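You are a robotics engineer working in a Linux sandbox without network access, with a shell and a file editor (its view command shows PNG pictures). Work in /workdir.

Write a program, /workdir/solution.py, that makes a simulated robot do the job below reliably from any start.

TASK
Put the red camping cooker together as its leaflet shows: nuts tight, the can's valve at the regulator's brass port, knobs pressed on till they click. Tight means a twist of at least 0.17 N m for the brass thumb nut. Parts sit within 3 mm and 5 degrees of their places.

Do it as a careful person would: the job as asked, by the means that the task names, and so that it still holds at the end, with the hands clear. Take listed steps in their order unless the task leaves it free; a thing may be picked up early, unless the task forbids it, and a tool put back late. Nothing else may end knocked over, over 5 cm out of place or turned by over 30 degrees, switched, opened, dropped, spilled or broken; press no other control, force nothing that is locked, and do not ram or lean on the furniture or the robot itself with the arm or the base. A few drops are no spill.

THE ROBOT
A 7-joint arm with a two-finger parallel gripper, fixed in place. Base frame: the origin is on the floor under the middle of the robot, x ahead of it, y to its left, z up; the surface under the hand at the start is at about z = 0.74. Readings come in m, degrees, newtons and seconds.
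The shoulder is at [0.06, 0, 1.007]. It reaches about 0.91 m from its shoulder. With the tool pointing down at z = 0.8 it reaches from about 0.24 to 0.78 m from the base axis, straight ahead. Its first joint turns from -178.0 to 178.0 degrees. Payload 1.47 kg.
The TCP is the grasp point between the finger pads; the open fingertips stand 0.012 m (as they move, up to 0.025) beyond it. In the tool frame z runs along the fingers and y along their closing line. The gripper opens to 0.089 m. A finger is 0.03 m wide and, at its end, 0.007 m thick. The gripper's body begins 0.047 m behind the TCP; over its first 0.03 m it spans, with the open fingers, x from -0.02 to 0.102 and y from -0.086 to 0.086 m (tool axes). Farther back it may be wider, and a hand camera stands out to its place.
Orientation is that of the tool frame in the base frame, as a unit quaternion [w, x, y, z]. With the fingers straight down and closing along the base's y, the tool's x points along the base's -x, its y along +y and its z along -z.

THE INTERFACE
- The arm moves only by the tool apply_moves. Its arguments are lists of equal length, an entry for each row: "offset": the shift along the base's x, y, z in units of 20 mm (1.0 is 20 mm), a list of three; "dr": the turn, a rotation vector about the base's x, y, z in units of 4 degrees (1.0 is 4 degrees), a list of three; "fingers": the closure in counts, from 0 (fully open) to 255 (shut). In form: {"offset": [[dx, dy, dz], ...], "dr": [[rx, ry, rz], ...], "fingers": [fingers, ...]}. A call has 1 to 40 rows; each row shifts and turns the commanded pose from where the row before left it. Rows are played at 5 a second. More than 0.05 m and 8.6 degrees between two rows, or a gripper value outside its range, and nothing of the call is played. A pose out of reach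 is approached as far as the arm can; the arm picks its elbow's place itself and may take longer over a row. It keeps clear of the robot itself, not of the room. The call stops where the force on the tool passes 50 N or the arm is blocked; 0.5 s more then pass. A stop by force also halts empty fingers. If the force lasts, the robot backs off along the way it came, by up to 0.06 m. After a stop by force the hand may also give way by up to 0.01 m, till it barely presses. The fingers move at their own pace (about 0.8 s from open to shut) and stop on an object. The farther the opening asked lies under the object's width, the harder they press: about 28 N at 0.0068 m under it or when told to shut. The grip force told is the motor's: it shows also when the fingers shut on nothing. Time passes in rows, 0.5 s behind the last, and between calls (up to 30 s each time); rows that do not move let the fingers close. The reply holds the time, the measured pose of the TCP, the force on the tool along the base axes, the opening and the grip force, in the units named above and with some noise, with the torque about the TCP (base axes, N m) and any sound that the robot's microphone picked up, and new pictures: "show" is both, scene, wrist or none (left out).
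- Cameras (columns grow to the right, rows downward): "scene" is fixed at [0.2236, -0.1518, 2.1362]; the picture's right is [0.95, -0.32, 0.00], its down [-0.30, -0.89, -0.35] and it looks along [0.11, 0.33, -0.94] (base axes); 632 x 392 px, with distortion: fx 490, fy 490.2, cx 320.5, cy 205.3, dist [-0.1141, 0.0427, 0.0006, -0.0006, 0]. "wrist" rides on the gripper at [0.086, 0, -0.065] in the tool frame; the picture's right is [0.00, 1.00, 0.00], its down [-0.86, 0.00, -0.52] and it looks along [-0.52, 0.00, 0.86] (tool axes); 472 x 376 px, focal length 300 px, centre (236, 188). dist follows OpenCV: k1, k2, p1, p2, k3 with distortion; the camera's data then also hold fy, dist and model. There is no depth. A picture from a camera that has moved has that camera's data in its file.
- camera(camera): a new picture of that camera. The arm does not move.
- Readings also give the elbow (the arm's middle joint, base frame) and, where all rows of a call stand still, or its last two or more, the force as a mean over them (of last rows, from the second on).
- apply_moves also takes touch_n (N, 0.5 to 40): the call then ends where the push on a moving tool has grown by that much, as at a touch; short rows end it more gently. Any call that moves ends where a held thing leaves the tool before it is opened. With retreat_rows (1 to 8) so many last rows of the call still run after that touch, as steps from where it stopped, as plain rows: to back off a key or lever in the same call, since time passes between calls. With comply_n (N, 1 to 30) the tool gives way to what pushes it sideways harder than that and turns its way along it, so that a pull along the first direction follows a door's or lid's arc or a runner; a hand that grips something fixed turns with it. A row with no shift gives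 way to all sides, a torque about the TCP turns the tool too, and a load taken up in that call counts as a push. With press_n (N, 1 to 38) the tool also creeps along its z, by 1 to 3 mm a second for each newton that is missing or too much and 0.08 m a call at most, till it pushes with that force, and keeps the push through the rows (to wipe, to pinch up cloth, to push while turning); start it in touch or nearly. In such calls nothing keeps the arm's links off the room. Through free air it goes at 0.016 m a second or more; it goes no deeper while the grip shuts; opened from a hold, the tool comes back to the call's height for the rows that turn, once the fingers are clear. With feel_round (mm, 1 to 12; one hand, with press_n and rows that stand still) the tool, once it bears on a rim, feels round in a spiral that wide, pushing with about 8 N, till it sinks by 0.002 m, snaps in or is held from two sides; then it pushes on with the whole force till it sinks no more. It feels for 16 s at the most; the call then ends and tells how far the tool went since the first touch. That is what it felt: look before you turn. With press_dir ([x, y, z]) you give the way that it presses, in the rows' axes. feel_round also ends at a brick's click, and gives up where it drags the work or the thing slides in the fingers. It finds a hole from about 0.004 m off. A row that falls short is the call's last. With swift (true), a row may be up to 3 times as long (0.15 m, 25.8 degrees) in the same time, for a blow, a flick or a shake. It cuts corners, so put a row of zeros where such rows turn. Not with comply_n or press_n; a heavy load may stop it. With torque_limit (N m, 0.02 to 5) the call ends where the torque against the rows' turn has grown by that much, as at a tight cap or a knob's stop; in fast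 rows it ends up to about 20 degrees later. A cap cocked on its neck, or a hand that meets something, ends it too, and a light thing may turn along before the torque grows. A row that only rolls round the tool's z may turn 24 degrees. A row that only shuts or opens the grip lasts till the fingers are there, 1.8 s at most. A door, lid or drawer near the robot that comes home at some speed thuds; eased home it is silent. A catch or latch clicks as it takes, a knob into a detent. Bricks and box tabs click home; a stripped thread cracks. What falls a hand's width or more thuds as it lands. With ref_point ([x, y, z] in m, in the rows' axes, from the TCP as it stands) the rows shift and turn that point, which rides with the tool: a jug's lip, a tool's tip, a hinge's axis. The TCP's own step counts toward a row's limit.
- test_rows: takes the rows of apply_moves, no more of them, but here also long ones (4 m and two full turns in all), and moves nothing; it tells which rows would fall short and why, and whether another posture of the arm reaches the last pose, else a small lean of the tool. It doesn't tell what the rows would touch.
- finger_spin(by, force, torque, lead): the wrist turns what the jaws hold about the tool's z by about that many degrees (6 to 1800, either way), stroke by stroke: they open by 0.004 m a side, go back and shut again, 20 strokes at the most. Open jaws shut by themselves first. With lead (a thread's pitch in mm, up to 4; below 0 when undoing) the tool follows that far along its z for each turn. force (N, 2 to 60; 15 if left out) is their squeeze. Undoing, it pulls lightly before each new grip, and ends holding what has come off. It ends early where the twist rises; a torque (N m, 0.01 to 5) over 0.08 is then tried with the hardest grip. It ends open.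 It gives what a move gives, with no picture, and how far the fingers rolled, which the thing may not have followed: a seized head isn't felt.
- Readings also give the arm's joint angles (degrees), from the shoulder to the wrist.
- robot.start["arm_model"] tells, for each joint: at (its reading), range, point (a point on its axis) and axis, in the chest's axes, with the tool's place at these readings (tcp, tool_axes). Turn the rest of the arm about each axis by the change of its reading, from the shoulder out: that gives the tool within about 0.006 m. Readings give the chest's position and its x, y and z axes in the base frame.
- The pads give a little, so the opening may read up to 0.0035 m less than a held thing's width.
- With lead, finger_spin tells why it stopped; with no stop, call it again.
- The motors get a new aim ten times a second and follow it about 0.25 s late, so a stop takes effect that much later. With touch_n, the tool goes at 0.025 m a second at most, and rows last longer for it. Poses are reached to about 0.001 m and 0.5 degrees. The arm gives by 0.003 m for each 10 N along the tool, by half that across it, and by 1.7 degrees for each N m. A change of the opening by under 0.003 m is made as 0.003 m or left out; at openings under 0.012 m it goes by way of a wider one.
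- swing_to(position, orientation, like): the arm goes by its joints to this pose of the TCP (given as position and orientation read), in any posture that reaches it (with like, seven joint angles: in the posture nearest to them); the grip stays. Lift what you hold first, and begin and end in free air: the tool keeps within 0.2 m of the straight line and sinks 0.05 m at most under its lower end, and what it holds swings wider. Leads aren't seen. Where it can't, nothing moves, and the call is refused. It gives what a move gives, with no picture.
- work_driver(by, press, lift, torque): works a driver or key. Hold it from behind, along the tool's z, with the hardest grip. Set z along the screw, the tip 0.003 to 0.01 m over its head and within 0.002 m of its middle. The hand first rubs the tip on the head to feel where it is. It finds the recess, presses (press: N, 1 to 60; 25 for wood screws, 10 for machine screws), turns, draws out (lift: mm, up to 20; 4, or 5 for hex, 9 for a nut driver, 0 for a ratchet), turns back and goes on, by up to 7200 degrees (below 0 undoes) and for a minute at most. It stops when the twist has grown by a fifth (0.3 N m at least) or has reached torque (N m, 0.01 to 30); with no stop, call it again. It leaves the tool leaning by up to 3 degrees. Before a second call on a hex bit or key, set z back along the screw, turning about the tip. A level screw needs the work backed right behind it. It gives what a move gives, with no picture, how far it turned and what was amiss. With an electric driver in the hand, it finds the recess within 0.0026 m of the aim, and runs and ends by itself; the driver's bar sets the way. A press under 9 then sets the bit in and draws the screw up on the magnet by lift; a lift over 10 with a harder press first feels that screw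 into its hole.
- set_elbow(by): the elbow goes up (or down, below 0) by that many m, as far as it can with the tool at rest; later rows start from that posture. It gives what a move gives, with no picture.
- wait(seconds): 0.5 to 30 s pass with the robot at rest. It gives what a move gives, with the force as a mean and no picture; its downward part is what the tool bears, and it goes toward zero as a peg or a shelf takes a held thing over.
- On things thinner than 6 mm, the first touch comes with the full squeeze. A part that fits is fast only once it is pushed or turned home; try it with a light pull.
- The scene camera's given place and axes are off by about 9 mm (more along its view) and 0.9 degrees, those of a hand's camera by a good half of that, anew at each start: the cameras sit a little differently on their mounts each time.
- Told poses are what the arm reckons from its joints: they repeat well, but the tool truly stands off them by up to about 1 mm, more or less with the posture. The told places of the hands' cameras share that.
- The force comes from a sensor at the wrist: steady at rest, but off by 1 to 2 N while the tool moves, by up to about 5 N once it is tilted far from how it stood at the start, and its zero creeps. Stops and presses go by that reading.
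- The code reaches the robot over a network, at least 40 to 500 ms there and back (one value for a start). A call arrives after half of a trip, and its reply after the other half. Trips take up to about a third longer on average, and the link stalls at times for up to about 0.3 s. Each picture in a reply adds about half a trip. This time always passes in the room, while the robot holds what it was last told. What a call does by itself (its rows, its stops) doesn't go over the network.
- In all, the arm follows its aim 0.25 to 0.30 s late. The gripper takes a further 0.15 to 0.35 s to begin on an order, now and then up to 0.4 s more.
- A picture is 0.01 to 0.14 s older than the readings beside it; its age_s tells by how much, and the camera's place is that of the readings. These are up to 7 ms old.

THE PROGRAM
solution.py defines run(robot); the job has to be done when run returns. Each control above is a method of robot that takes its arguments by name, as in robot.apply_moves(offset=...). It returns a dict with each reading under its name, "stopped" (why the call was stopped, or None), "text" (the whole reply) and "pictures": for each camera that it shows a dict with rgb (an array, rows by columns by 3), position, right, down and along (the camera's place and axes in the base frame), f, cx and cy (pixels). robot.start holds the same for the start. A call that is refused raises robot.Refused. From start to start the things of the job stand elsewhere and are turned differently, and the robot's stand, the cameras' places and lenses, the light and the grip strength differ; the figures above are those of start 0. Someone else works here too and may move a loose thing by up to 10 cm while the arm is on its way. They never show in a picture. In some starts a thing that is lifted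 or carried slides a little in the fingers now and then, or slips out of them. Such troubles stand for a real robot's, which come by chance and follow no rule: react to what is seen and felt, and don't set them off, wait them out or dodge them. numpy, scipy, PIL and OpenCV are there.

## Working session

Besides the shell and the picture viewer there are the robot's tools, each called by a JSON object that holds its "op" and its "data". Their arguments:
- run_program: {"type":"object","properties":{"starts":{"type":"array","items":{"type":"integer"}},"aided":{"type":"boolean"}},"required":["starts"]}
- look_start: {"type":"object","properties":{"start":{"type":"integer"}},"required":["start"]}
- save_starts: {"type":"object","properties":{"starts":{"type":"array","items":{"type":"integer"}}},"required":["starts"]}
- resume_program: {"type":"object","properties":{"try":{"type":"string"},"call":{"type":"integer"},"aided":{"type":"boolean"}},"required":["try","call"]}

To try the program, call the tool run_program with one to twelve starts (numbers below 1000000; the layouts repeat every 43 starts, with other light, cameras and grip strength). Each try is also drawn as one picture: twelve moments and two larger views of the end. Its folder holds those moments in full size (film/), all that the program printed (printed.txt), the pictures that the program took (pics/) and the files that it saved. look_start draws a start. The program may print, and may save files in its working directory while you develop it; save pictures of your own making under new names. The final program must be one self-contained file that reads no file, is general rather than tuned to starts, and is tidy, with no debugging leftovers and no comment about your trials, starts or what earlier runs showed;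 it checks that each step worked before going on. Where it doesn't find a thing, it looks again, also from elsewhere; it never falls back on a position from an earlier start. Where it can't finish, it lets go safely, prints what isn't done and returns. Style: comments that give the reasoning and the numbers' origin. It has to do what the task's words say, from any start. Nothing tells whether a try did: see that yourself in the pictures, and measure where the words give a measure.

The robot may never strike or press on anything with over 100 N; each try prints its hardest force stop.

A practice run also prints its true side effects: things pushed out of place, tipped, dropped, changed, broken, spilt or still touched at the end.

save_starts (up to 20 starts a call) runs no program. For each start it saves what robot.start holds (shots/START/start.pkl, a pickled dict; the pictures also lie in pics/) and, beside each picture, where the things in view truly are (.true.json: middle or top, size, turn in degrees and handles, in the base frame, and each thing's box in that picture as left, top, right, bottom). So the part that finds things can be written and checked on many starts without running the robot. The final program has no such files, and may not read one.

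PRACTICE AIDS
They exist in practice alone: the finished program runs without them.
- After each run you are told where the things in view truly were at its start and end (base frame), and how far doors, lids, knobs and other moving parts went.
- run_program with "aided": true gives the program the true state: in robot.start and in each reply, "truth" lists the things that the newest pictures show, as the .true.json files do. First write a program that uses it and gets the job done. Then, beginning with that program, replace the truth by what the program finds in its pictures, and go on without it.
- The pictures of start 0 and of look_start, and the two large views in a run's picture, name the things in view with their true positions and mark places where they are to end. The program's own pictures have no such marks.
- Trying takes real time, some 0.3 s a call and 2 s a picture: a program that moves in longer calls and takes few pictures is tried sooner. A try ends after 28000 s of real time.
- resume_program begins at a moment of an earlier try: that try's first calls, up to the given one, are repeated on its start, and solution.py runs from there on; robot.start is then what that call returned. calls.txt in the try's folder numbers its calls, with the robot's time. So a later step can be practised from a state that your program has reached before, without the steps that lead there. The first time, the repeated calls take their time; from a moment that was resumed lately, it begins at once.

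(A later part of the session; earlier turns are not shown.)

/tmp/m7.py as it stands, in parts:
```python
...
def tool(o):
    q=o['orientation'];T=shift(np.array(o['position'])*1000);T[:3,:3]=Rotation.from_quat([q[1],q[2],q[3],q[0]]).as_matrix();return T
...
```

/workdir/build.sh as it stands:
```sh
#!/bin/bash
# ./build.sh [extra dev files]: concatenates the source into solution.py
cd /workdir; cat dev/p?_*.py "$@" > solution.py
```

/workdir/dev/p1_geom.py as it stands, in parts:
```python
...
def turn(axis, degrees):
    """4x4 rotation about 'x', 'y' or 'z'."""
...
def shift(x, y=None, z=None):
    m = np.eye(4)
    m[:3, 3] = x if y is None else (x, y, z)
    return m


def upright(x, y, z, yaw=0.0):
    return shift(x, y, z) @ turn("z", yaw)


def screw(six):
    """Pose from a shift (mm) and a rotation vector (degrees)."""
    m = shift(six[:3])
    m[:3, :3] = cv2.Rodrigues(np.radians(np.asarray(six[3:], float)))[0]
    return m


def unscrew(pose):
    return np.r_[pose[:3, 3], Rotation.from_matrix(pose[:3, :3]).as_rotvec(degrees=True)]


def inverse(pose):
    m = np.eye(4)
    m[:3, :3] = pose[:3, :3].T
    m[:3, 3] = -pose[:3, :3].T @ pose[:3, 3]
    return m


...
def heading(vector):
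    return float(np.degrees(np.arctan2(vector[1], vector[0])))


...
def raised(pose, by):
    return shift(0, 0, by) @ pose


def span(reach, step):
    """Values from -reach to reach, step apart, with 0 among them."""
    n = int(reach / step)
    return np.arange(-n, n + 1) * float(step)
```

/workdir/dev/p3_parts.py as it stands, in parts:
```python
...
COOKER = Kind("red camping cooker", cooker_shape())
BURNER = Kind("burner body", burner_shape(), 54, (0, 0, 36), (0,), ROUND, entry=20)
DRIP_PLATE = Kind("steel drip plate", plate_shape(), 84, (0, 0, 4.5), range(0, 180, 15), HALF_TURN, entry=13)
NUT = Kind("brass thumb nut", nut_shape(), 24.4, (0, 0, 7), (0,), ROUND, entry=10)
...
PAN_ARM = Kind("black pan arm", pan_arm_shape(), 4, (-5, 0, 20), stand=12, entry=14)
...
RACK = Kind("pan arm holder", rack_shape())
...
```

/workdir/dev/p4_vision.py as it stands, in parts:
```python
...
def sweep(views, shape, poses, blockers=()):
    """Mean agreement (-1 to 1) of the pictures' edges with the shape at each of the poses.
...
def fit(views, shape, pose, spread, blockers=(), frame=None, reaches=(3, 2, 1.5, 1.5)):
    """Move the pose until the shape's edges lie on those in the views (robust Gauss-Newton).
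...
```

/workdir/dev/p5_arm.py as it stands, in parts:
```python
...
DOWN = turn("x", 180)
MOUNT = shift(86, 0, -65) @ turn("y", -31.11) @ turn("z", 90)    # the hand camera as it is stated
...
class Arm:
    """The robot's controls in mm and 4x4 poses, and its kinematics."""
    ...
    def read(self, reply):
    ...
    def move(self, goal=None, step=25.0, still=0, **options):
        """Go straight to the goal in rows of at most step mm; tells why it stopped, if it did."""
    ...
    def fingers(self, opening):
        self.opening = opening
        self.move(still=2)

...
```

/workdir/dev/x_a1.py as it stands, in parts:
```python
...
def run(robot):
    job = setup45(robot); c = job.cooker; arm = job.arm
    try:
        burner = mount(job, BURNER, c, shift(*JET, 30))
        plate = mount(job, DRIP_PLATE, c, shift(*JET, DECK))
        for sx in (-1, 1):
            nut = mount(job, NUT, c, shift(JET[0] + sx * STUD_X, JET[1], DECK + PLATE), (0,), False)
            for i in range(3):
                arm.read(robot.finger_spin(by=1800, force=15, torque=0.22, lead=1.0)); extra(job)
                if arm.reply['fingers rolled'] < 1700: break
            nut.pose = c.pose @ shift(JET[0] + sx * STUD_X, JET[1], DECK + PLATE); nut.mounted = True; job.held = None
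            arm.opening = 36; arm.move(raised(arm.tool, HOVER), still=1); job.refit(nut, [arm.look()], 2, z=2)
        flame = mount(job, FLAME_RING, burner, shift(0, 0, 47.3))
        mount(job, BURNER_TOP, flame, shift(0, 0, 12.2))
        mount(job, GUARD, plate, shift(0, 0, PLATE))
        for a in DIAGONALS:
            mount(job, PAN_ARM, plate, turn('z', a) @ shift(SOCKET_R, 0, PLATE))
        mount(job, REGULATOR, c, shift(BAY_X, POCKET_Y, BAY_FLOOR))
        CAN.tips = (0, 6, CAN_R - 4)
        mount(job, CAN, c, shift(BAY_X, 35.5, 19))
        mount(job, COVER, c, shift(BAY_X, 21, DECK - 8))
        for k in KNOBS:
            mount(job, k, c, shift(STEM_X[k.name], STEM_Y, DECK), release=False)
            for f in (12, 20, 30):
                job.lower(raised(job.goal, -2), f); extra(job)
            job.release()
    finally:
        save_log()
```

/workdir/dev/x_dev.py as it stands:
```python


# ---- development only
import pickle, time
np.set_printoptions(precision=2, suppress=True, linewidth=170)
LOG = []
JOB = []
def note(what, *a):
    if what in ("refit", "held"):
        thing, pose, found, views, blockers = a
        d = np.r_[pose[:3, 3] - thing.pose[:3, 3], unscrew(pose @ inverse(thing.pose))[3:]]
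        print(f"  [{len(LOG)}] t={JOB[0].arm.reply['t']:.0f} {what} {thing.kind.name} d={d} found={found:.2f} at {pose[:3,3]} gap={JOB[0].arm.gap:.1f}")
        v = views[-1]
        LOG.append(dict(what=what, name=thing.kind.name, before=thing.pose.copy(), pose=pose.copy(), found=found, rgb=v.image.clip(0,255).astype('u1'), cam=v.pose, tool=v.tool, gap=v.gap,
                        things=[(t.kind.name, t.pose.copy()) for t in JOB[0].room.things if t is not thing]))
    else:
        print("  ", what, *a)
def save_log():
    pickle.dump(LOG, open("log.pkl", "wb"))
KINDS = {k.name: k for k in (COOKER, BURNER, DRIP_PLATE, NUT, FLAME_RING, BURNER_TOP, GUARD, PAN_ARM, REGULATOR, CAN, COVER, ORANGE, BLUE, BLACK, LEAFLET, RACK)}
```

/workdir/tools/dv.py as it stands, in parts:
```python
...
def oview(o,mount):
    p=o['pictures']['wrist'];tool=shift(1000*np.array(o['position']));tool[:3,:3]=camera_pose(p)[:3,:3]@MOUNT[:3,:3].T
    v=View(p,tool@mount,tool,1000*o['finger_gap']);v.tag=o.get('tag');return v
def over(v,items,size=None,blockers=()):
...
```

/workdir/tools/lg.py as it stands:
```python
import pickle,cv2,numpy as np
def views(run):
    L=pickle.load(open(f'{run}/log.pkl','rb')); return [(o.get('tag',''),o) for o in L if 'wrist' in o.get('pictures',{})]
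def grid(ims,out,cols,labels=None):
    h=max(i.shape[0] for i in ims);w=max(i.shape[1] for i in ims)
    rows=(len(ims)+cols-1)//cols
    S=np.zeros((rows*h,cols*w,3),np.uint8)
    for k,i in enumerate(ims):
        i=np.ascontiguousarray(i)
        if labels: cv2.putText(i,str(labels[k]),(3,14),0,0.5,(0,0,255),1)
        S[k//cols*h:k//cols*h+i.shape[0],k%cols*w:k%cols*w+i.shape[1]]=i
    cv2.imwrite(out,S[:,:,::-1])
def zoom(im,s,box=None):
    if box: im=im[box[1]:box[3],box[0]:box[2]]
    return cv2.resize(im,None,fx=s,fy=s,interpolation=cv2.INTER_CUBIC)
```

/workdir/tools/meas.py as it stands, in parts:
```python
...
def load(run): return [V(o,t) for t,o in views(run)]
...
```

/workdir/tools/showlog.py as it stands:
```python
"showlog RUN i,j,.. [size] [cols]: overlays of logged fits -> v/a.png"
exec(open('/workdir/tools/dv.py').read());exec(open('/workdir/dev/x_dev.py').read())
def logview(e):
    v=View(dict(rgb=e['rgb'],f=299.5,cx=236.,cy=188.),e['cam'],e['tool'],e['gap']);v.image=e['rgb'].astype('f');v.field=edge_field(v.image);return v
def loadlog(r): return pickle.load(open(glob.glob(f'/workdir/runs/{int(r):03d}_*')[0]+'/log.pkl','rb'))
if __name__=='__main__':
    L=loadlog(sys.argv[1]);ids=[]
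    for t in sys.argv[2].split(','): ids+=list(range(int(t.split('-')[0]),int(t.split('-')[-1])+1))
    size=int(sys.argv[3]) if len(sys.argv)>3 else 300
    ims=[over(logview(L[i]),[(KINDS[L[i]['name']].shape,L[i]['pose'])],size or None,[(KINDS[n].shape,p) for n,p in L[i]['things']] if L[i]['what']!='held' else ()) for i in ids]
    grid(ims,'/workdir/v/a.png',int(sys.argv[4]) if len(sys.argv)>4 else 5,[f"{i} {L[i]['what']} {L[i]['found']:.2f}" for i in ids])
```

View /workdir/v/a.png

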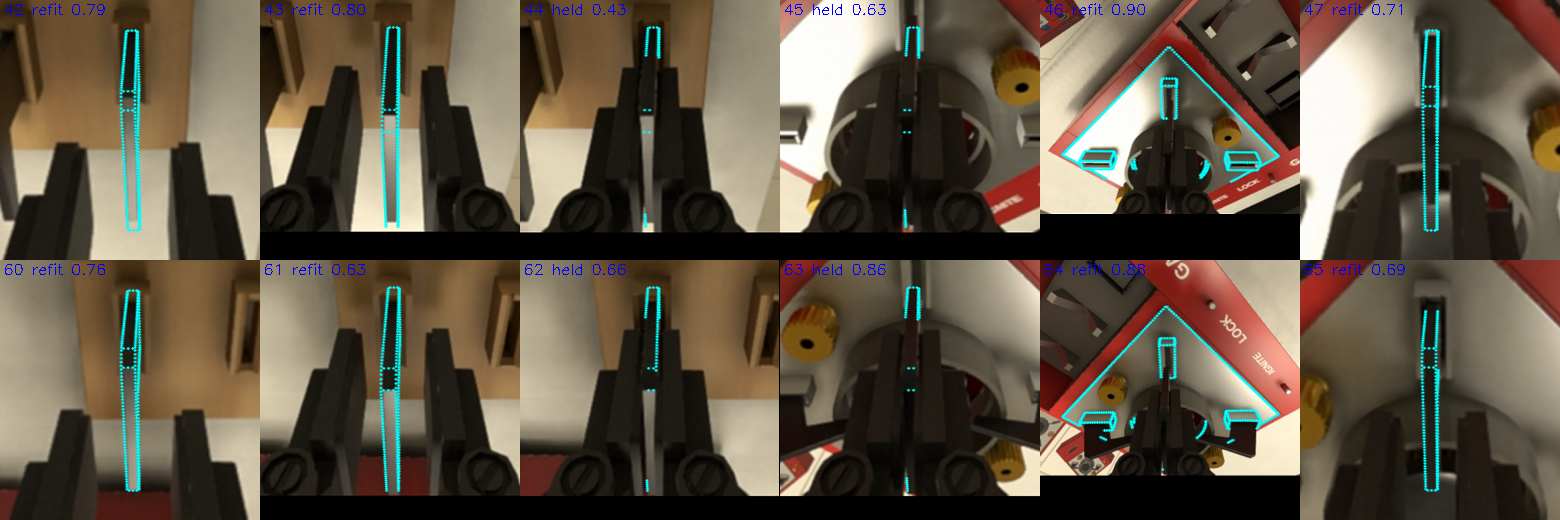

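```bash
cd /workdir; ls runs/010_start45/film | head -20; cat > /tmp/t3.py <<'E'
exec(open('/workdir/tools/dv.py').read())
L=[o for o in pickle.load(open('runs/008_start45/log.pkl','rb')) if 'wrist' in o.get('pictures',{})]
m=MOUNT@screw(np.array([4.1,-1.36,3.03,-.16,.01,.09]))
Vs=[oview(o,m) for o in L if o.get('tag') in('rack','arm')]
ps=[upright(x,y,752,-90)@shift(15.5,0,0) for x,y in((301,-308),(343,-308),(385,-307),(427,-307))]
ims=[over(v,[(PAN_ARM.shape,p) for p in ps]+[(RACK.shape,upright(365,-309,740,-90),(255,0,255))]) for v in Vs]
import cv2
f=sorted(glob.glob('runs/010_start45/pics/*wrist.png'))
print(len(f),f[-1])
grid([zoom(i,1.6,(60,40,420,330)) for i in ims]+[zoom(cv2.imread(f[k])[:,:,::-1],1.6,(60,40,420,330)) for k in (-1,-12)],'v/a.png',3)
E
python3 /tmp/t3.py
```

```text
00_0s.png
01_17s.png
02_45s.png
03_63s.png
04_86s.png
05_165s.png
06_277s.png
07_326s.png
08_407s.png
09_481s.png
10_594s.png
11_674s.png
86 runs/010_start45/pics/438_wrist.png
```

View /workdir/v/a.png

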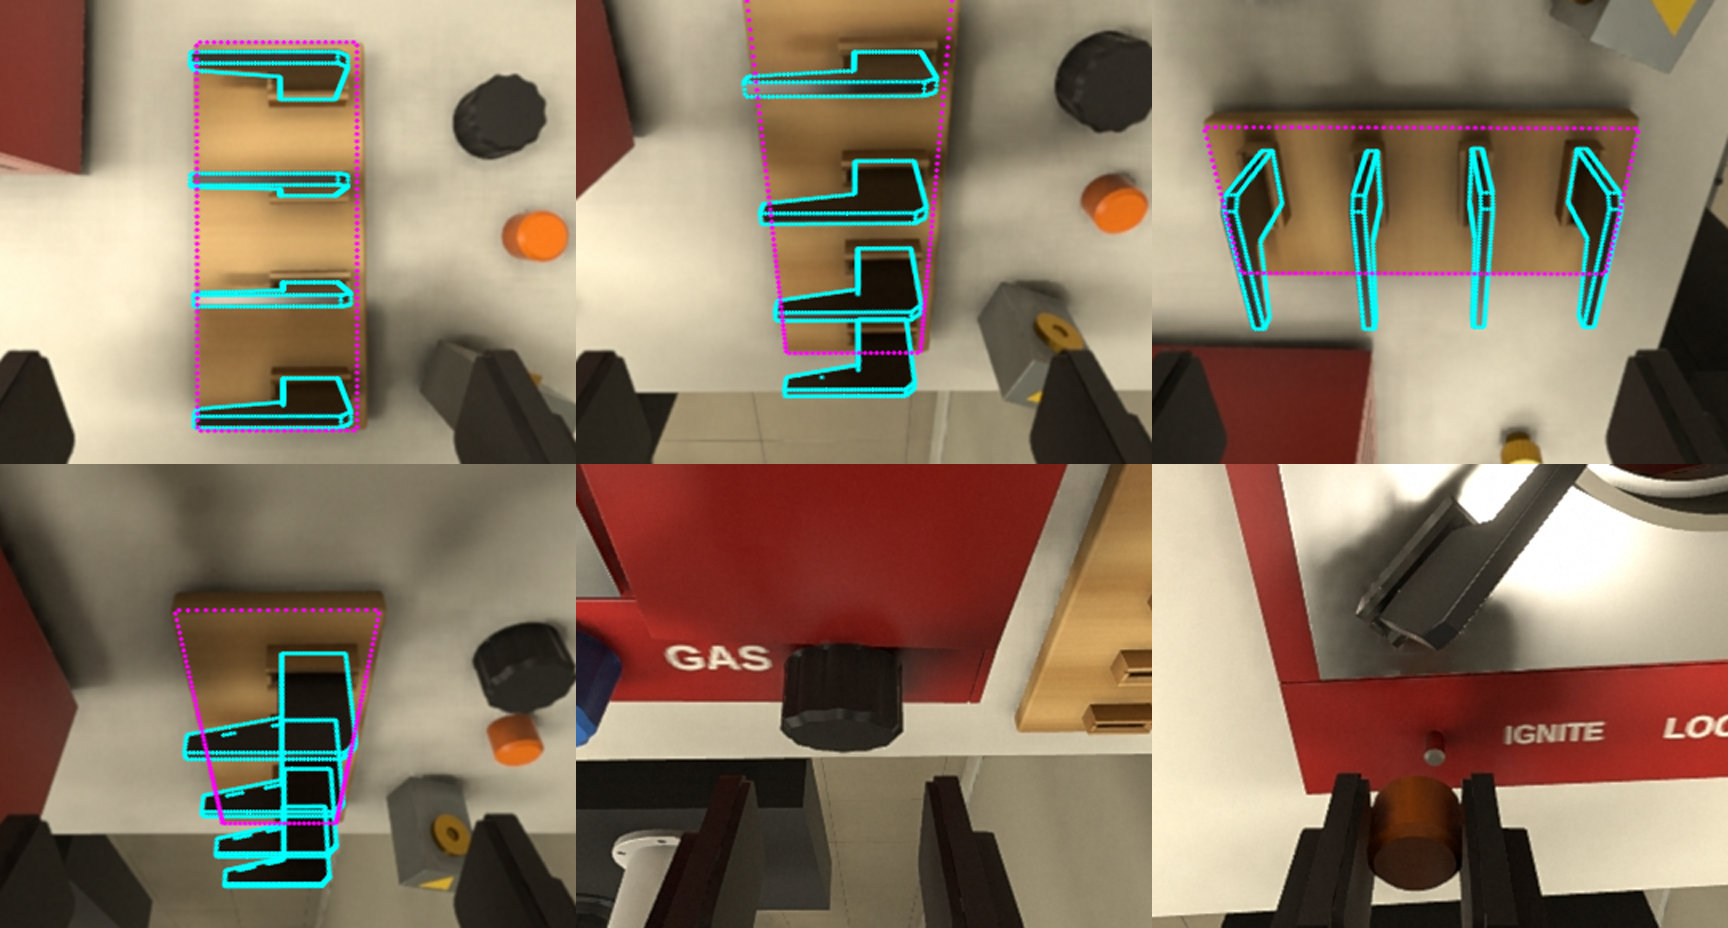

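```bash
cd /workdir; cat > /tmp/t3.py <<'E'
__name__='x';exec(open('/workdir/tools/showlog.py').read())
L=loadlog(10)
plate=[p for n,p in L[88]['things'] if n=='steel drip plate'][0];C=L[88]['pose']
print(unscrew(inverse(C)@plate))
ims=[]
for a,ids in ((225,(88,89)),(315,(94,95)),(45,(70,71)),(315,(70,71)),(45,(76,77))):
    Vs=[logview(L[i]) for i in ids]
    p0=plate@turn('z',a)@shift(80,0,3)
    ps=np.array([p0@shift(x,0,0) for x in span(8,.5)]);sc=sweep(Vs,PAN_ARM.shape,ps,[(DRIP_PLATE.shape,plate)])
    p,f=fit(Vs,PAN_ARM.shape,ps[sc.argmax()],np.array([2,1,1,2,4,2]),[(DRIP_PLATE.shape,plate)],frame=p0)
    print(a,unscrew(inverse(p0)@p),f)
    v=Vs[-1];ims.append(over(v,[(PAN_ARM.shape,p),(DRIP_PLATE.shape,plate,(255,0,255))],420,[(DRIP_PLATE.shape,plate)]))
ims.append(over(logview(L[89]),[(PAN_ARM.shape,plate@turn('z',225)@shift(80,0,3))][:1],420,[(COOKER.shape,raised(C,60))]))
grid(ims,'v/a.png',3)
E
python3 /tmp/t3.py
```

```text
[-44.57  16.68  76.13   0.01  -0.     0.73]
225 [-4.32  0.29  0.11  0.5  -1.6  -0.54] 0.32941176470588235
315 [-2.    0.73 -1.37  2.6   0.86 -0.56] 0.4774193548387097
45 [-8. -0.  0.  0.  0.  0.] 0.0
315 [ 1.96 -0.   -0.   -0.    0.08  0.  ] 1.0
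45 [-8. -0.  0.  0.  0.  0.] 0.0
```

View /workdir/v/a.png

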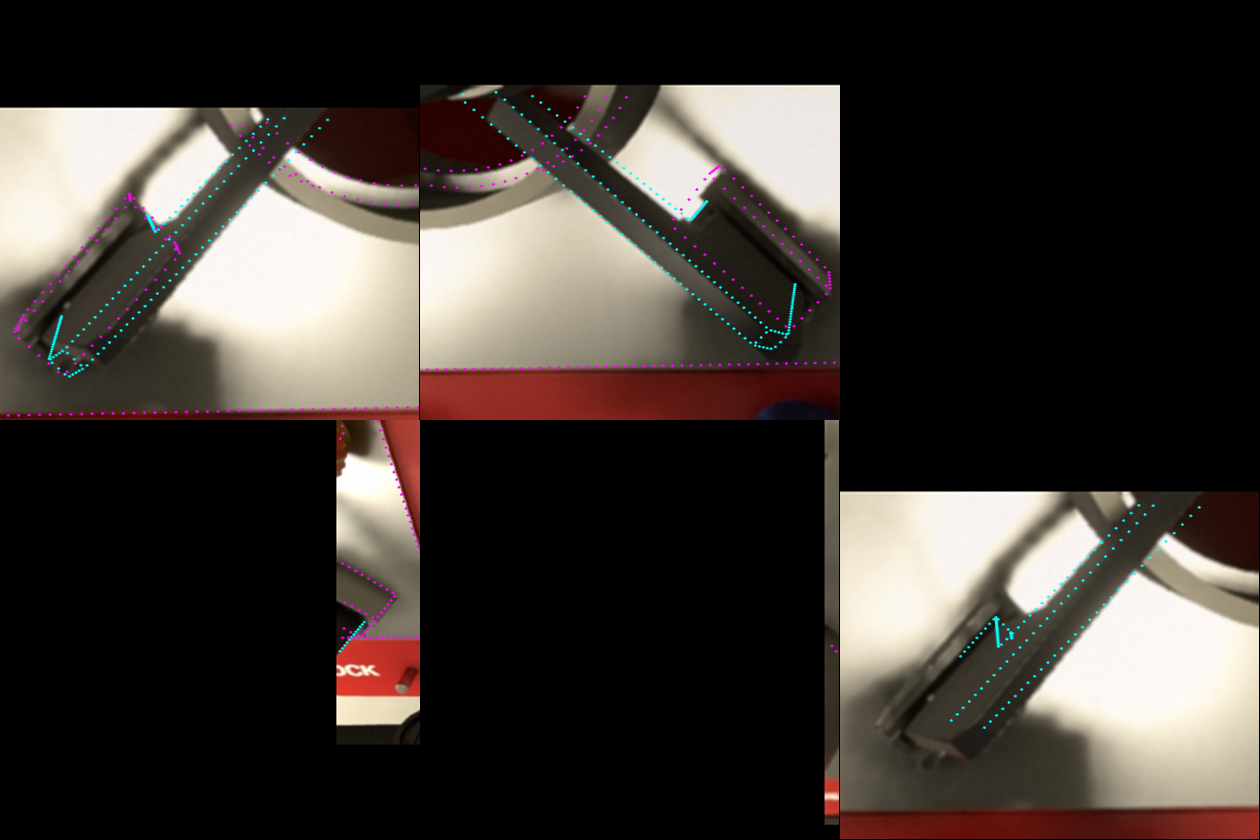

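```bash
cd /workdir; awk '$2>575 && $2<597' runs/010_start45/calls.txt | paste - - - -; cat > dev/x_a2.py <<'E'
def brief(arm, z0):
    r = arm.reply
    tr = [(t['name'][:6], t['centre'][2], t['tilt']) for t in r.get('truth', []) if 'orange' in t['name'] or 'pan arm' in t['name']] if 0 else ''
    odd = [l for l in r['text'].split('\n') if l.split(':')[0] not in ('t','position','orientation','wrist_force','mean force','wrist_torque','joint angles','elbow','chest position','chest axes','finger_gap','grip_force',"joints allow a turn about the tool's z of")]
    print(arm.tool[:3,3] - z0, arm.force, r['wrist_torque'], round(arm.gap,1), [o[:150] for o in odd], [k for k in r if 'sou' in k or 'hear' in k])
def run(robot):
    st = dict(robot.start); s45 = pickle.load(open('/workdir/shots/45/start.pkl','rb')); robot.start = dict(st, arm_model=s45['arm_model'])
    arm = Arm(robot); arm.opening = 13; z0 = arm.tool[:3,3].copy()
    print(type(st.get('truth')), str(st.get('truth'))[:200])
    for i in range(14):
        arm.read(robot.apply_moves(offset=[[0,0,-0.06]] + [[0,0,0]]*2, dr=[[0,0,0]]*3, fingers=[218]*3)); brief(arm, z0)
        if arm.force[2] > 38: break
    arm.read(robot.camera(camera='scene'))
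    for t in arm.reply['truth']: print(t['name'], t['centre'], t['yaw'], t['tilt'], t['foot_top_z'])
E
./build.sh dev/x_dev.py dev/x_a2.py
```

```text
334 575.1 s swing_to	335 576.9 s swing_to	336 578.0 s apply_moves	337 578.1 s camera
338 579.5 s apply_moves	339 580.8 s apply_moves	340 583.1 s apply_moves	341 584.9 s apply_moves
342 588.2 s apply_moves	343 590.7 s apply_moves	344 592.8 s apply_moves	345 594.0 s apply_moves
346 594.2 s camera	347 596.4 s apply_moves		
```

{"op": "resume_program", "data": {"try": "010_start45", "call": 340, "aided": true}}

```text
start 45: the program crashed; ended at 601 s after 15 calls; force stops 0; side effects: camp button is still touched; picture: runs/011_start45/film.png
truly, at the start (base frame, m): red camping cooker middle [0.514, -0.08, 0.784], turned -92.0 degrees; burner body middle [0.499, 0.151, 0.767], turned -80.0 degrees; brass flame ring middle [0.62, 0.151, 0.749], turned -116.0 degrees; black burner top middle [0.296, 0.028, 0.748], turned -81.0 degrees; steel drip plate middle [0.35, 0.24, 0.748], turned -93.0 degrees; wind guard ring middle [0.575, 0.29, 0.754], turned 119.0 degrees; black pan arm middle [0.301, -0.308, 0.774], turned -90.0 degrees; black pan arm middle [0.343, -0.308, 0.774], turned -90.0 degrees; black pan arm middle [0.385, -0.307, 0.774], turned -90.0 degrees; black pan arm middle [0.427, -0.307, 0.774], turned -90.0 degrees; gas regulator middle [0.301, -0.396, 0.767], turned -111.0 degrees; slim butane can middle [0.563, -0.454, 0.771], turned -101.0 degrees; red bay cover middle [0.618, -0.3, 0.753], turned -96.0 degrees; brass thumb nut middle [0.322, -0.084, 0.751], turned 5.0 degrees; brass thumb nut middle [0.306, -0.135, 0.751], turned 73.0 degrees; black gas knob middle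 [0.417, -0.407, 0.75], turned -88.0 degrees
truly, at the end (base frame, m): red camping cooker middle [0.514, -0.08, 0.784], turned -92.0 degrees; burner body middle [0.533, -0.036, 0.797], turned -106.0 degrees; black burner top middle [0.533, -0.037, 0.837], turned -107.0 degrees; steel drip plate middle [0.532, -0.037, 0.824], turned -91.0 degrees; wind guard ring middle [0.532, -0.037, 0.833], turned 89.0 degrees; black pan arm middle [0.573, -0.08, 0.841], turned -46.0 degrees; black pan arm middle [0.575, 0.005, 0.841], turned 44.0 degrees; black pan arm middle [0.49, 0.007, 0.841], turned 134.0 degrees; black pan arm middle [0.484, -0.082, 0.841], turned -136.0 degrees; red bay cover middle [0.527, -0.18, 0.829], turned -94.0 degrees; brass thumb nut middle [0.53, -0.109, 0.833], turned 152.0 degrees; black gas knob middle [0.417, -0.407, 0.75], turned -88.0 degrees; orange spark button middle [0.424, 0.023, 0.832], turned -49.0 degrees; blue lock knob middle [0.384, -0.471, 0.752], turned -133.0 degrees; pan arm holder middle [0.365, -0.309, 0.752], turned -90.0 degrees; cooker leaflet middle [0.792, -0.01, 0.873], turned -97.0 degrees
<class 'list'> [{'name': 'red camping cooker', 'centre': [0.514, -0.08, 0.784], 'size': [0.29, 0.236, 0.089], 'yaw': -92.0, 'tilt': 0, 'foot_top_z': [0.74, 0.829]}, {'name': 'burner body', 'centre': [0.533, -0.036, 
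[ 0.1 -0.1  0.1] [-1.37 -0.41  2.93] [0.05, -0.01, 0.0] 22.1 [] []
[ 0.2 -0.1  0.1] [-2.41 -0.45  5.24] [0.08, 0.06, -0.01] 22.1 [] []
[ 0.2 -0.1  0.1] [-3.56 -0.58  7.5 ] [0.06, 0.09, 0.0] 22.1 [] []
[ 0.2 -0.1  0.1] [-5.66 -0.71 11.84] [0.06, 0.15, 0.0] 22.1 [] []
[ 0.4 -0.1 -0.1] [-6.23 -0.82 13.57] [0.03, 0.18, 0.01] 22.1 [] []
[ 1.1 -0.1 -0.8] [-5.86 -0.62 13.97] [0.01, 0.13, 0.0] 22.1 [] []
[ 1.3  0.  -1.2] [-5.22 -1.04 14.49] [0.01, 0.1, 0.01] 22.1 [] []
[ 2.  -0.1 -2.1] [-4.61 -1.11 14.87] [0.03, 0.14, 0.01] 22.1 [] []
[ 2.1 -0.1 -2.4] [-3.82  0.63 15.86] [0.05, 0.11, 0.0] 22.1 [] []
[ 2.3  0.  -2.9] [-4.38  0.64 17.34] [0.04, 0.13, 0.0] 22.1 [] []
[ 2.6 -0.2 -3.5] [-5.37  0.52 19.63] [0.06, 0.13, 0.0] 22.1 [] []
[ 2.9 -0.1 -4. ] [-6.34  0.44 21.68] [0.07, 0.18, 0.01] 22.1 [] []
[ 2.6 -0.1 -4. ] [-5.37  0.02 22.13] [0.08, 0.17, 0.01] 22.1 [] []
[ 2.7  0.  -4.5] [-6.16 -0.14 23.95] [0.06, 0.23, 0.01] 22.1 [] []
Traceback (most recent call last):
  File "solution.py", line 989, in run
    arm.read(robot.camera(camera='scene'))
    ~~~~~~~~^^^^^^^^^^^^^^^^^^^^^^^^^^^^^^
  File "solution.py", line 658, in read
    self.tool = shift(1000 * np.array(reply["position"]))
                                      ~~~~~^^^^^^^^^^^^
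KeyError: 'position'
```

```bash
cd /workdir; ls runs; cat runs/011*/printed.txt | cut -c1-260 | head -16
```

```text
002_start1
005_start45
006_start45
007_start45
008_start45
009_start45
010_start45
011_start45
<class 'list'> [{'name': 'red camping cooker', 'centre': [0.514, -0.08, 0.784], 'size': [0.29, 0.236, 0.089], 'yaw': -92.0, 'tilt': 0, 'foot_top_z': [0.74, 0.829]}, {'name': 'burner body', 'centre': [0.533, -0.036, 
[ 0.1 -0.1  0.1] [-1.37 -0.41  2.93] [0.05, -0.01, 0.0] 22.1 [] []
[ 0.2 -0.1  0.1] [-2.41 -0.45  5.24] [0.08, 0.06, -0.01] 22.1 [] []
[ 0.2 -0.1  0.1] [-3.56 -0.58  7.5 ] [0.06, 0.09, 0.0] 22.1 [] []
[ 0.2 -0.1  0.1] [-5.66 -0.71 11.84] [0.06, 0.15, 0.0] 22.1 [] []
[ 0.4 -0.1 -0.1] [-6.23 -0.82 13.57] [0.03, 0.18, 0.01] 22.1 [] []
[ 1.1 -0.1 -0.8] [-5.86 -0.62 13.97] [0.01, 0.13, 0.0] 22.1 [] []
[ 1.3  0.  -1.2] [-5.22 -1.04 14.49] [0.01, 0.1, 0.01] 22.1 [] []
[ 2.  -0.1 -2.1] [-4.61 -1.11 14.87] [0.03, 0.14, 0.01] 22.1 [] []
[ 2.1 -0.1 -2.4] [-3.82  0.63 15.86] [0.05, 0.11, 0.0] 22.1 [] []
[ 2.3  0.  -2.9] [-4.38  0.64 17.34] [0.04, 0.13, 0.0] 22.1 [] []
[ 2.6 -0.2 -3.5] [-5.37  0.52 19.63] [0.06, 0.13, 0.0] 22.1 [] []
[ 2.9 -0.1 -4. ] [-6.34  0.44 21.68] [0.07, 0.18, 0.01] 22.1 [] []
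[ 2.6 -0.1 -4. ] [-5.37  0.02 22.13] [0.08, 0.17, 0.01] 22.1 [] []
[ 2.7  0.  -4.5] [-6.16 -0.14 23.95] [0.06, 0.23, 0.01] 22.1 [] []
Traceback (most recent call last):
```

```bash
cd /workdir; python3 - <<'E'
p='/workdir/dev/x_a2.py';s=open(p).read()
s=s[:s.index("    print(type(st")]+'''    arm.move(still=3, press_n=30, feel_round=3); brief(arm, z0); print(arm.reply['text'][-420:])
    arm.move(still=10, press_n=38); brief(arm, z0)
    arm.move(still=2, show='wrist'); brief(arm, z0)
    for t in robot.camera(camera='scene')['truth']:
        if 'arm' in t['name'] or 'orange' in t['name']: print(t['name'], t['centre'], t['yaw'], t['tilt'], t['foot_top_z'])
'''
s=s.replace("arm.opening = 13","arm.opening = 13.1")
open(p,'w').write(s)
E
./build.sh dev/x_dev.py dev/x_a2.py
```

```text
(no output)
```

{"op": "resume_program", "data": {"try": "010_start45", "call": 340, "aided": true}}

```text
start 45: the program ran to its end; ended at 591 s after 4 calls; force stops 0; side effects: camp body is still touched; camp button is still touched; picture: runs/012_start45/film.png
truly, at the start (base frame, m): red camping cooker middle [0.514, -0.08, 0.784], turned -92.0 degrees; burner body middle [0.499, 0.151, 0.767], turned -80.0 degrees; brass flame ring middle [0.62, 0.151, 0.749], turned -116.0 degrees; black burner top middle [0.296, 0.028, 0.748], turned -81.0 degrees; steel drip plate middle [0.35, 0.24, 0.748], turned -93.0 degrees; wind guard ring middle [0.575, 0.29, 0.754], turned 119.0 degrees; black pan arm middle [0.301, -0.308, 0.774], turned -90.0 degrees; black pan arm middle [0.343, -0.308, 0.774], turned -90.0 degrees; black pan arm middle [0.385, -0.307, 0.774], turned -90.0 degrees; black pan arm middle [0.427, -0.307, 0.774], turned -90.0 degrees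; gas regulator middle [0.301, -0.396, 0.767], turned -111.0 degrees; slim butane can middle [0.563, -0.454, 0.771], turned -101.0 degrees; red bay cover middle [0.618, -0.3, 0.753], turned -96.0 degrees; brass thumb nut middle [0.322, -0.084, 0.751], turned 5.0 degrees; brass thumb nut middle [0.306, -0.135, 0.751], turned 73.0 degrees; black gas knob middle [0.417, -0.407, 0.75], turned -88.0 degrees
truly, at the end (base frame, m): red camping cooker middle [0.514, -0.08, 0.784], turned -92.0 degrees; burner body middle [0.533, -0.036, 0.797], turned -106.0 degrees; black burner top middle [0.533, -0.037, 0.837], turned -107.0 degrees; steel drip plate middle [0.532, -0.037, 0.824], turned -91.0 degrees; wind guard ring middle [0.532, -0.037, 0.833], turned 89.0 degrees; black pan arm middle [0.573, -0.081, 0.841], turned -46.0 degrees; black pan arm middle [0.575, 0.005, 0.841], turned 44.0 degrees; black pan arm middle [0.49, 0.007, 0.841], turned 134.0 degrees; black pan arm middle [0.484, -0.082, 0.841], turned -136.0 degrees; red bay cover middle [0.527, -0.18, 0.829], turned -94.0 degrees; brass thumb nut middle [0.53, -0.109, 0.833], turned 152.0 degrees; black gas knob middle [0.417, -0.407, 0.75], turned -88.0 degrees; orange spark button middle [0.421, 0.023, 0.825], turned -46.0 degrees; blue lock knob middle [0.384, -0.471, 0.752], turned -133.0 degrees; pan arm holder middle [0.365, -0.309, 0.752], turned -90.0 degrees; cooker leaflet middle [0.792, -0.01, 0.873], turned -97.0 degrees
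[ -0.5  -0.1 -11.3] [-2.85  0.24 10.85] [0.05, -0.01, -0.02] 22.1 ['the tool went since the first touch: [-0.0005, 0.0002, -0.0113]', 'heard: snap', 'stopped in row 4: it sank and bears again, or is held from two sides; the commanded pose is now the measured one'] ['heard']
8, 0.8, 149.7, 0.1, 38.5, 5.6]
elbow: [0.0671, 0.001, 1.305]
joints allow a turn about the tool's z of: [170.0, -180.0]
the tool went since the first touch: [-0.0005, 0.0002, -0.0113]
chest position: [0.0002, 0.0001, 1.0071]
chest axes: [[1.0, 0.0, 0.0001], [0.0, 1.0, 0.0], [-0.0001, 0.0, 1.0]]
heard: snap
stopped in row 4: it sank and bears again, or is held from two sides; the commanded pose is now the measured one
[ -0.2  -0.1 -11.4] [-15.22  -0.8   33.66] [0.04, 0.74, 0.0] 22.1 [] []
[ -0.2  -0.1 -11.4] [-17.65  -0.98  39.72] [0.04, 0.69, 0.0] 22.1 [] []
black pan arm [0.573, -0.081, 0.841] -46.0 23 [0.81, 0.872]
black pan arm [0.575, 0.005, 0.841] 44.0 23 [0.81, 0.872]
black pan arm [0.49, 0.007, 0.841] 134.0 23 [0.81, 0.872]
black pan arm [0.484, -0.082, 0.841] -136.0 0 [0.819, 0.863]
orange spark button [0.421, 0.023, 0.825] -46.0 0 [0.816, 0.833]
pan arm holder [0.365, -0.309, 0.752] -90.0 0 [0.74, 0.764]
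```

```bash
cd /workdir
grep -n finger_spin runs/010_start45/calls.txt; python3 - <<'E'
p='/workdir/dev/x_a2.py';s=open(p).read()
s=s[:s.index("    arm.move(still=3, press_n=30")]+'''    for i in range(3):
        arm.read(robot.finger_spin(by=1800, force=15, torque=0.22, lead=1.0)); brief(arm, z0); print(arm.reply['t'], unscrew(arm.tool @ DOWN)[3:])
        if arm.reply['stopped'] or arm.reply['fingers rolled'] < 500: break
    print(arm.reply['text'][-500:])
    for t in robot.camera(camera='wrist')['truth']:
        if 'nut' in t['name']: print(t)
'''
open(p,'w').write(s)
E
./build.sh dev/x_dev.py dev/x_a2.py
```

```text
66:66 156.7 s finger_spin
88:88 247.1 s finger_spin
```

{"op": "resume_program", "data": {"try": "010_start45", "call": 66, "aided": true}}

```text
start 45: the program ran to its end; ended at 265 s after 3 calls; force stops 0; side effects: none; picture: runs/013_start45/film.png
truly, at the start (base frame, m): red camping cooker middle [0.514, -0.08, 0.784], turned -92.0 degrees; burner body middle [0.499, 0.151, 0.767], turned -80.0 degrees; brass flame ring middle [0.62, 0.151, 0.749], turned -116.0 degrees; black burner top middle [0.296, 0.028, 0.748], turned -81.0 degrees; steel drip plate middle [0.35, 0.24, 0.748], turned -93.0 degrees; wind guard ring middle [0.575, 0.29, 0.754], turned 119.0 degrees; black pan arm middle [0.301, -0.308, 0.774], turned -90.0 degrees; black pan arm middle [0.343, -0.308, 0.774], turned -90.0 degrees; black pan arm middle [0.385, -0.307, 0.774], turned -90.0 degrees; black pan arm middle [0.427, -0.307, 0.774], turned -90.0 degrees; gas regulator middle [0.301, -0.396, 0.767], turned -111.0 degrees; slim butane can middle [0.563, -0.454, 0.771], turned -101.0 degrees; red bay cover middle [0.618,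 -0.3, 0.753], turned -96.0 degrees; brass thumb nut middle [0.322, -0.084, 0.751], turned 5.0 degrees; brass thumb nut middle [0.306, -0.135, 0.751], turned 73.0 degrees; black gas knob middle [0.417, -0.407, 0.75], turned -88.0 degrees
truly, at the end (base frame, m): red camping cooker middle [0.514, -0.08, 0.784], turned -92.0 degrees; burner body middle [0.533, -0.036, 0.797], turned -106.0 degrees; brass flame ring middle [0.62, 0.151, 0.749], turned -116.0 degrees; steel drip plate middle [0.532, -0.036, 0.824], turned -91.0 degrees; wind guard ring middle [0.575, 0.29, 0.754], turned 119.0 degrees; black pan arm middle [0.301, -0.308, 0.774], turned -90.0 degrees; black pan arm middle [0.343, -0.308, 0.774], turned -90.0 degrees; black pan arm middle [0.385, -0.307, 0.774], turned -90.0 degrees; black pan arm middle [0.427, -0.307, 0.774], turned -90.0 degrees; gas regulator middle [0.301, -0.396, 0.767], turned -111.0 degrees; slim butane can middle [0.563, -0.454, 0.771], turned -101.0 degrees; red bay cover middle [0.618, -0.3, 0.753], turned -96.0 degrees; brass thumb nut middle [0.534, 0.038, 0.83], turned -100.0 degrees; black gas knob middle [0.417, -0.407, 0.75], turned -88.0 degrees; orange spark button middle [0.365, -0.423, 0.748], turned -105.0 degrees; blue lock knob middle [0.384, -0.471, 0.752], turned -133.0 degrees
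[-0.1  0.5 -1.9] [-0.3  -0.02  0.28] [0.02, -0.02, -0.01] 36.0 ['fingers rolled: 900.0', 'strokes: 6'] []
219.2 [   0.78   -0.94 -151.4 ]
[ 0.2  0.6 -2.8] [-0.13 -0.47  0.14] [0.04, -0.03, 0.0] 36.0 ['fingers rolled: 362.0', 'strokes: 5', 'stopped: the twist at the wrist rose to the torque asked for'] []
264.8 [-0.23 -1.26  8.15]
t: 264.8
position: [0.534, 0.038, 0.8546]
orientation: [0.002, 0.997, 0.071, 0.011]
wrist_force: [-0.2, -0.3, 0.0]
mean force: [-0.13, -0.47, 0.14]
wrist_torque: [0.04, -0.03, 0.0]
finger_gap: 0.036
grip_force: 0.0
joint angles: [2.2, 9.1, 2.5, 126.1, -0.9, 43.7, -2.8]
elbow: [0.1582, 0.006, 1.288]
chest position: [0.0002, 0.0001, 1.0071]
chest axes: [[1.0, 0.0, 0.0], [0.0, 1.0, 0.0], [0.0, 0.0, 1.0]]
fingers rolled: 362.0
strokes: 5
stopped: the twist at the wrist rose to the torque asked for
{'name': 'brass thumb nut', 'centre': [0.534, 0.038, 0.83], 'size': [0.025, 0.024, 0.022], 'yaw': -100.0, 'tilt': 0, 'foot_top_z': [0.819, 0.841]}
{'name': 'brass thumb nut', 'centre': [0.306, -0.135, 0.751], 'size': [0.025, 0.024, 0.022], 'yaw': 73.0, 'tilt': 0, 'foot_top_z': [0.74, 0.762]}
```

```bash
cd /workdir; tail -4 runs/013_start45/calls.txt; python3 - <<'E'
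p='/workdir/dev/x_a2.py';s=open(p).read()
s=s[:s.index("    for i in range(3):")]+'''    print(repr(robot.start['stopped']))
    arm.fingers(0)
    for i in range(12):
        arm.read(robot.apply_moves(offset=[[0,0,0]]*3, dr=[[0,0,-0.5]] + [[0,0,0]]*2, fingers=[255]*3, show='wrist'))
        print(round(heading(arm.tool[:3,0]),1), arm.reply['wrist_torque'], arm.reply.get('heard'), [t['yaw'] for t in arm.reply['truth'] if 'nut' in t['name'] and t['centre'][2] > .8])
        if abs(arm.reply['wrist_torque'][2]) > 0.33: break
'''
open(p,'w').write(s)
E
./build.sh dev/x_dev.py dev/x_a2.py
```

```text
66 156.7 s finger_spin
67 219.2 s finger_spin
68 264.8 s finger_spin
69 264.9 s camera
```

{"op": "resume_program", "data": {"try": "013_start45", "call": 68, "aided": true}}

```text
start 45: the program ran to its end; ended at 271 s after 4 calls; force stops 0; side effects: camp nut is still touched; picture: runs/014_start45/film.png
truly, at the start (base frame, m): red camping cooker middle [0.514, -0.08, 0.784], turned -92.0 degrees; burner body middle [0.499, 0.151, 0.767], turned -80.0 degrees; brass flame ring middle [0.62, 0.151, 0.749], turned -116.0 degrees; black burner top middle [0.296, 0.028, 0.748], turned -81.0 degrees; steel drip plate middle [0.35, 0.24, 0.748], turned -93.0 degrees; wind guard ring middle [0.575, 0.29, 0.754], turned 119.0 degrees; black pan arm middle [0.301, -0.308, 0.774], turned -90.0 degrees; black pan arm middle [0.343, -0.308, 0.774], turned -90.0 degrees; black pan arm middle [0.385, -0.307, 0.774], turned -90.0 degrees; black pan arm middle [0.427, -0.307, 0.774], turned -90.0 degrees; gas regulator middle [0.301, -0.396, 0.767], turned -111.0 degrees; slim butane can middle [0.563, -0.454, 0.771], turned -101.0 degrees; red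 bay cover middle [0.618, -0.3, 0.753], turned -96.0 degrees; brass thumb nut middle [0.322, -0.084, 0.751], turned 5.0 degrees; brass thumb nut middle [0.306, -0.135, 0.751], turned 73.0 degrees; black gas knob middle [0.417, -0.407, 0.75], turned -88.0 degrees
truly, at the end (base frame, m): red camping cooker middle [0.514, -0.08, 0.784], turned -92.0 degrees; burner body middle [0.533, -0.036, 0.797], turned -106.0 degrees; brass flame ring middle [0.62, 0.151, 0.749], turned -116.0 degrees; steel drip plate middle [0.532, -0.036, 0.824], turned -91.0 degrees; wind guard ring middle [0.575, 0.29, 0.754], turned 119.0 degrees; black pan arm middle [0.301, -0.308, 0.774], turned -90.0 degrees; black pan arm middle [0.343, -0.308, 0.774], turned -90.0 degrees; black pan arm middle [0.385, -0.307, 0.774], turned -90.0 degrees; black pan arm middle [0.427, -0.307, 0.774], turned -90.0 degrees; gas regulator middle [0.301, -0.396, 0.767], turned -111.0 degrees; slim butane can middle [0.563, -0.454, 0.771], turned -101.0 degrees; red bay cover middle [0.618, -0.3, 0.753], turned -96.0 degrees; brass thumb nut middle [0.534, 0.038, 0.83], turned -101.0 degrees; black gas knob middle [0.417, -0.407, 0.75], turned -88.0 degrees; orange spark button middle [0.365, -0.423, 0.748], turned -105.0 degrees; blue lock knob middle [0.384, -0.471, 0.752], turned -133.0 degrees
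'the twist at the wrist rose to the torque asked for'
6.5 [-0.1, 0.0, 0.11] None [-101.0]
4.9 [-0.03, -0.04, 0.15] None [-101.0]
2.6 [0.06, -0.07, 0.38] None [-101.0]
```

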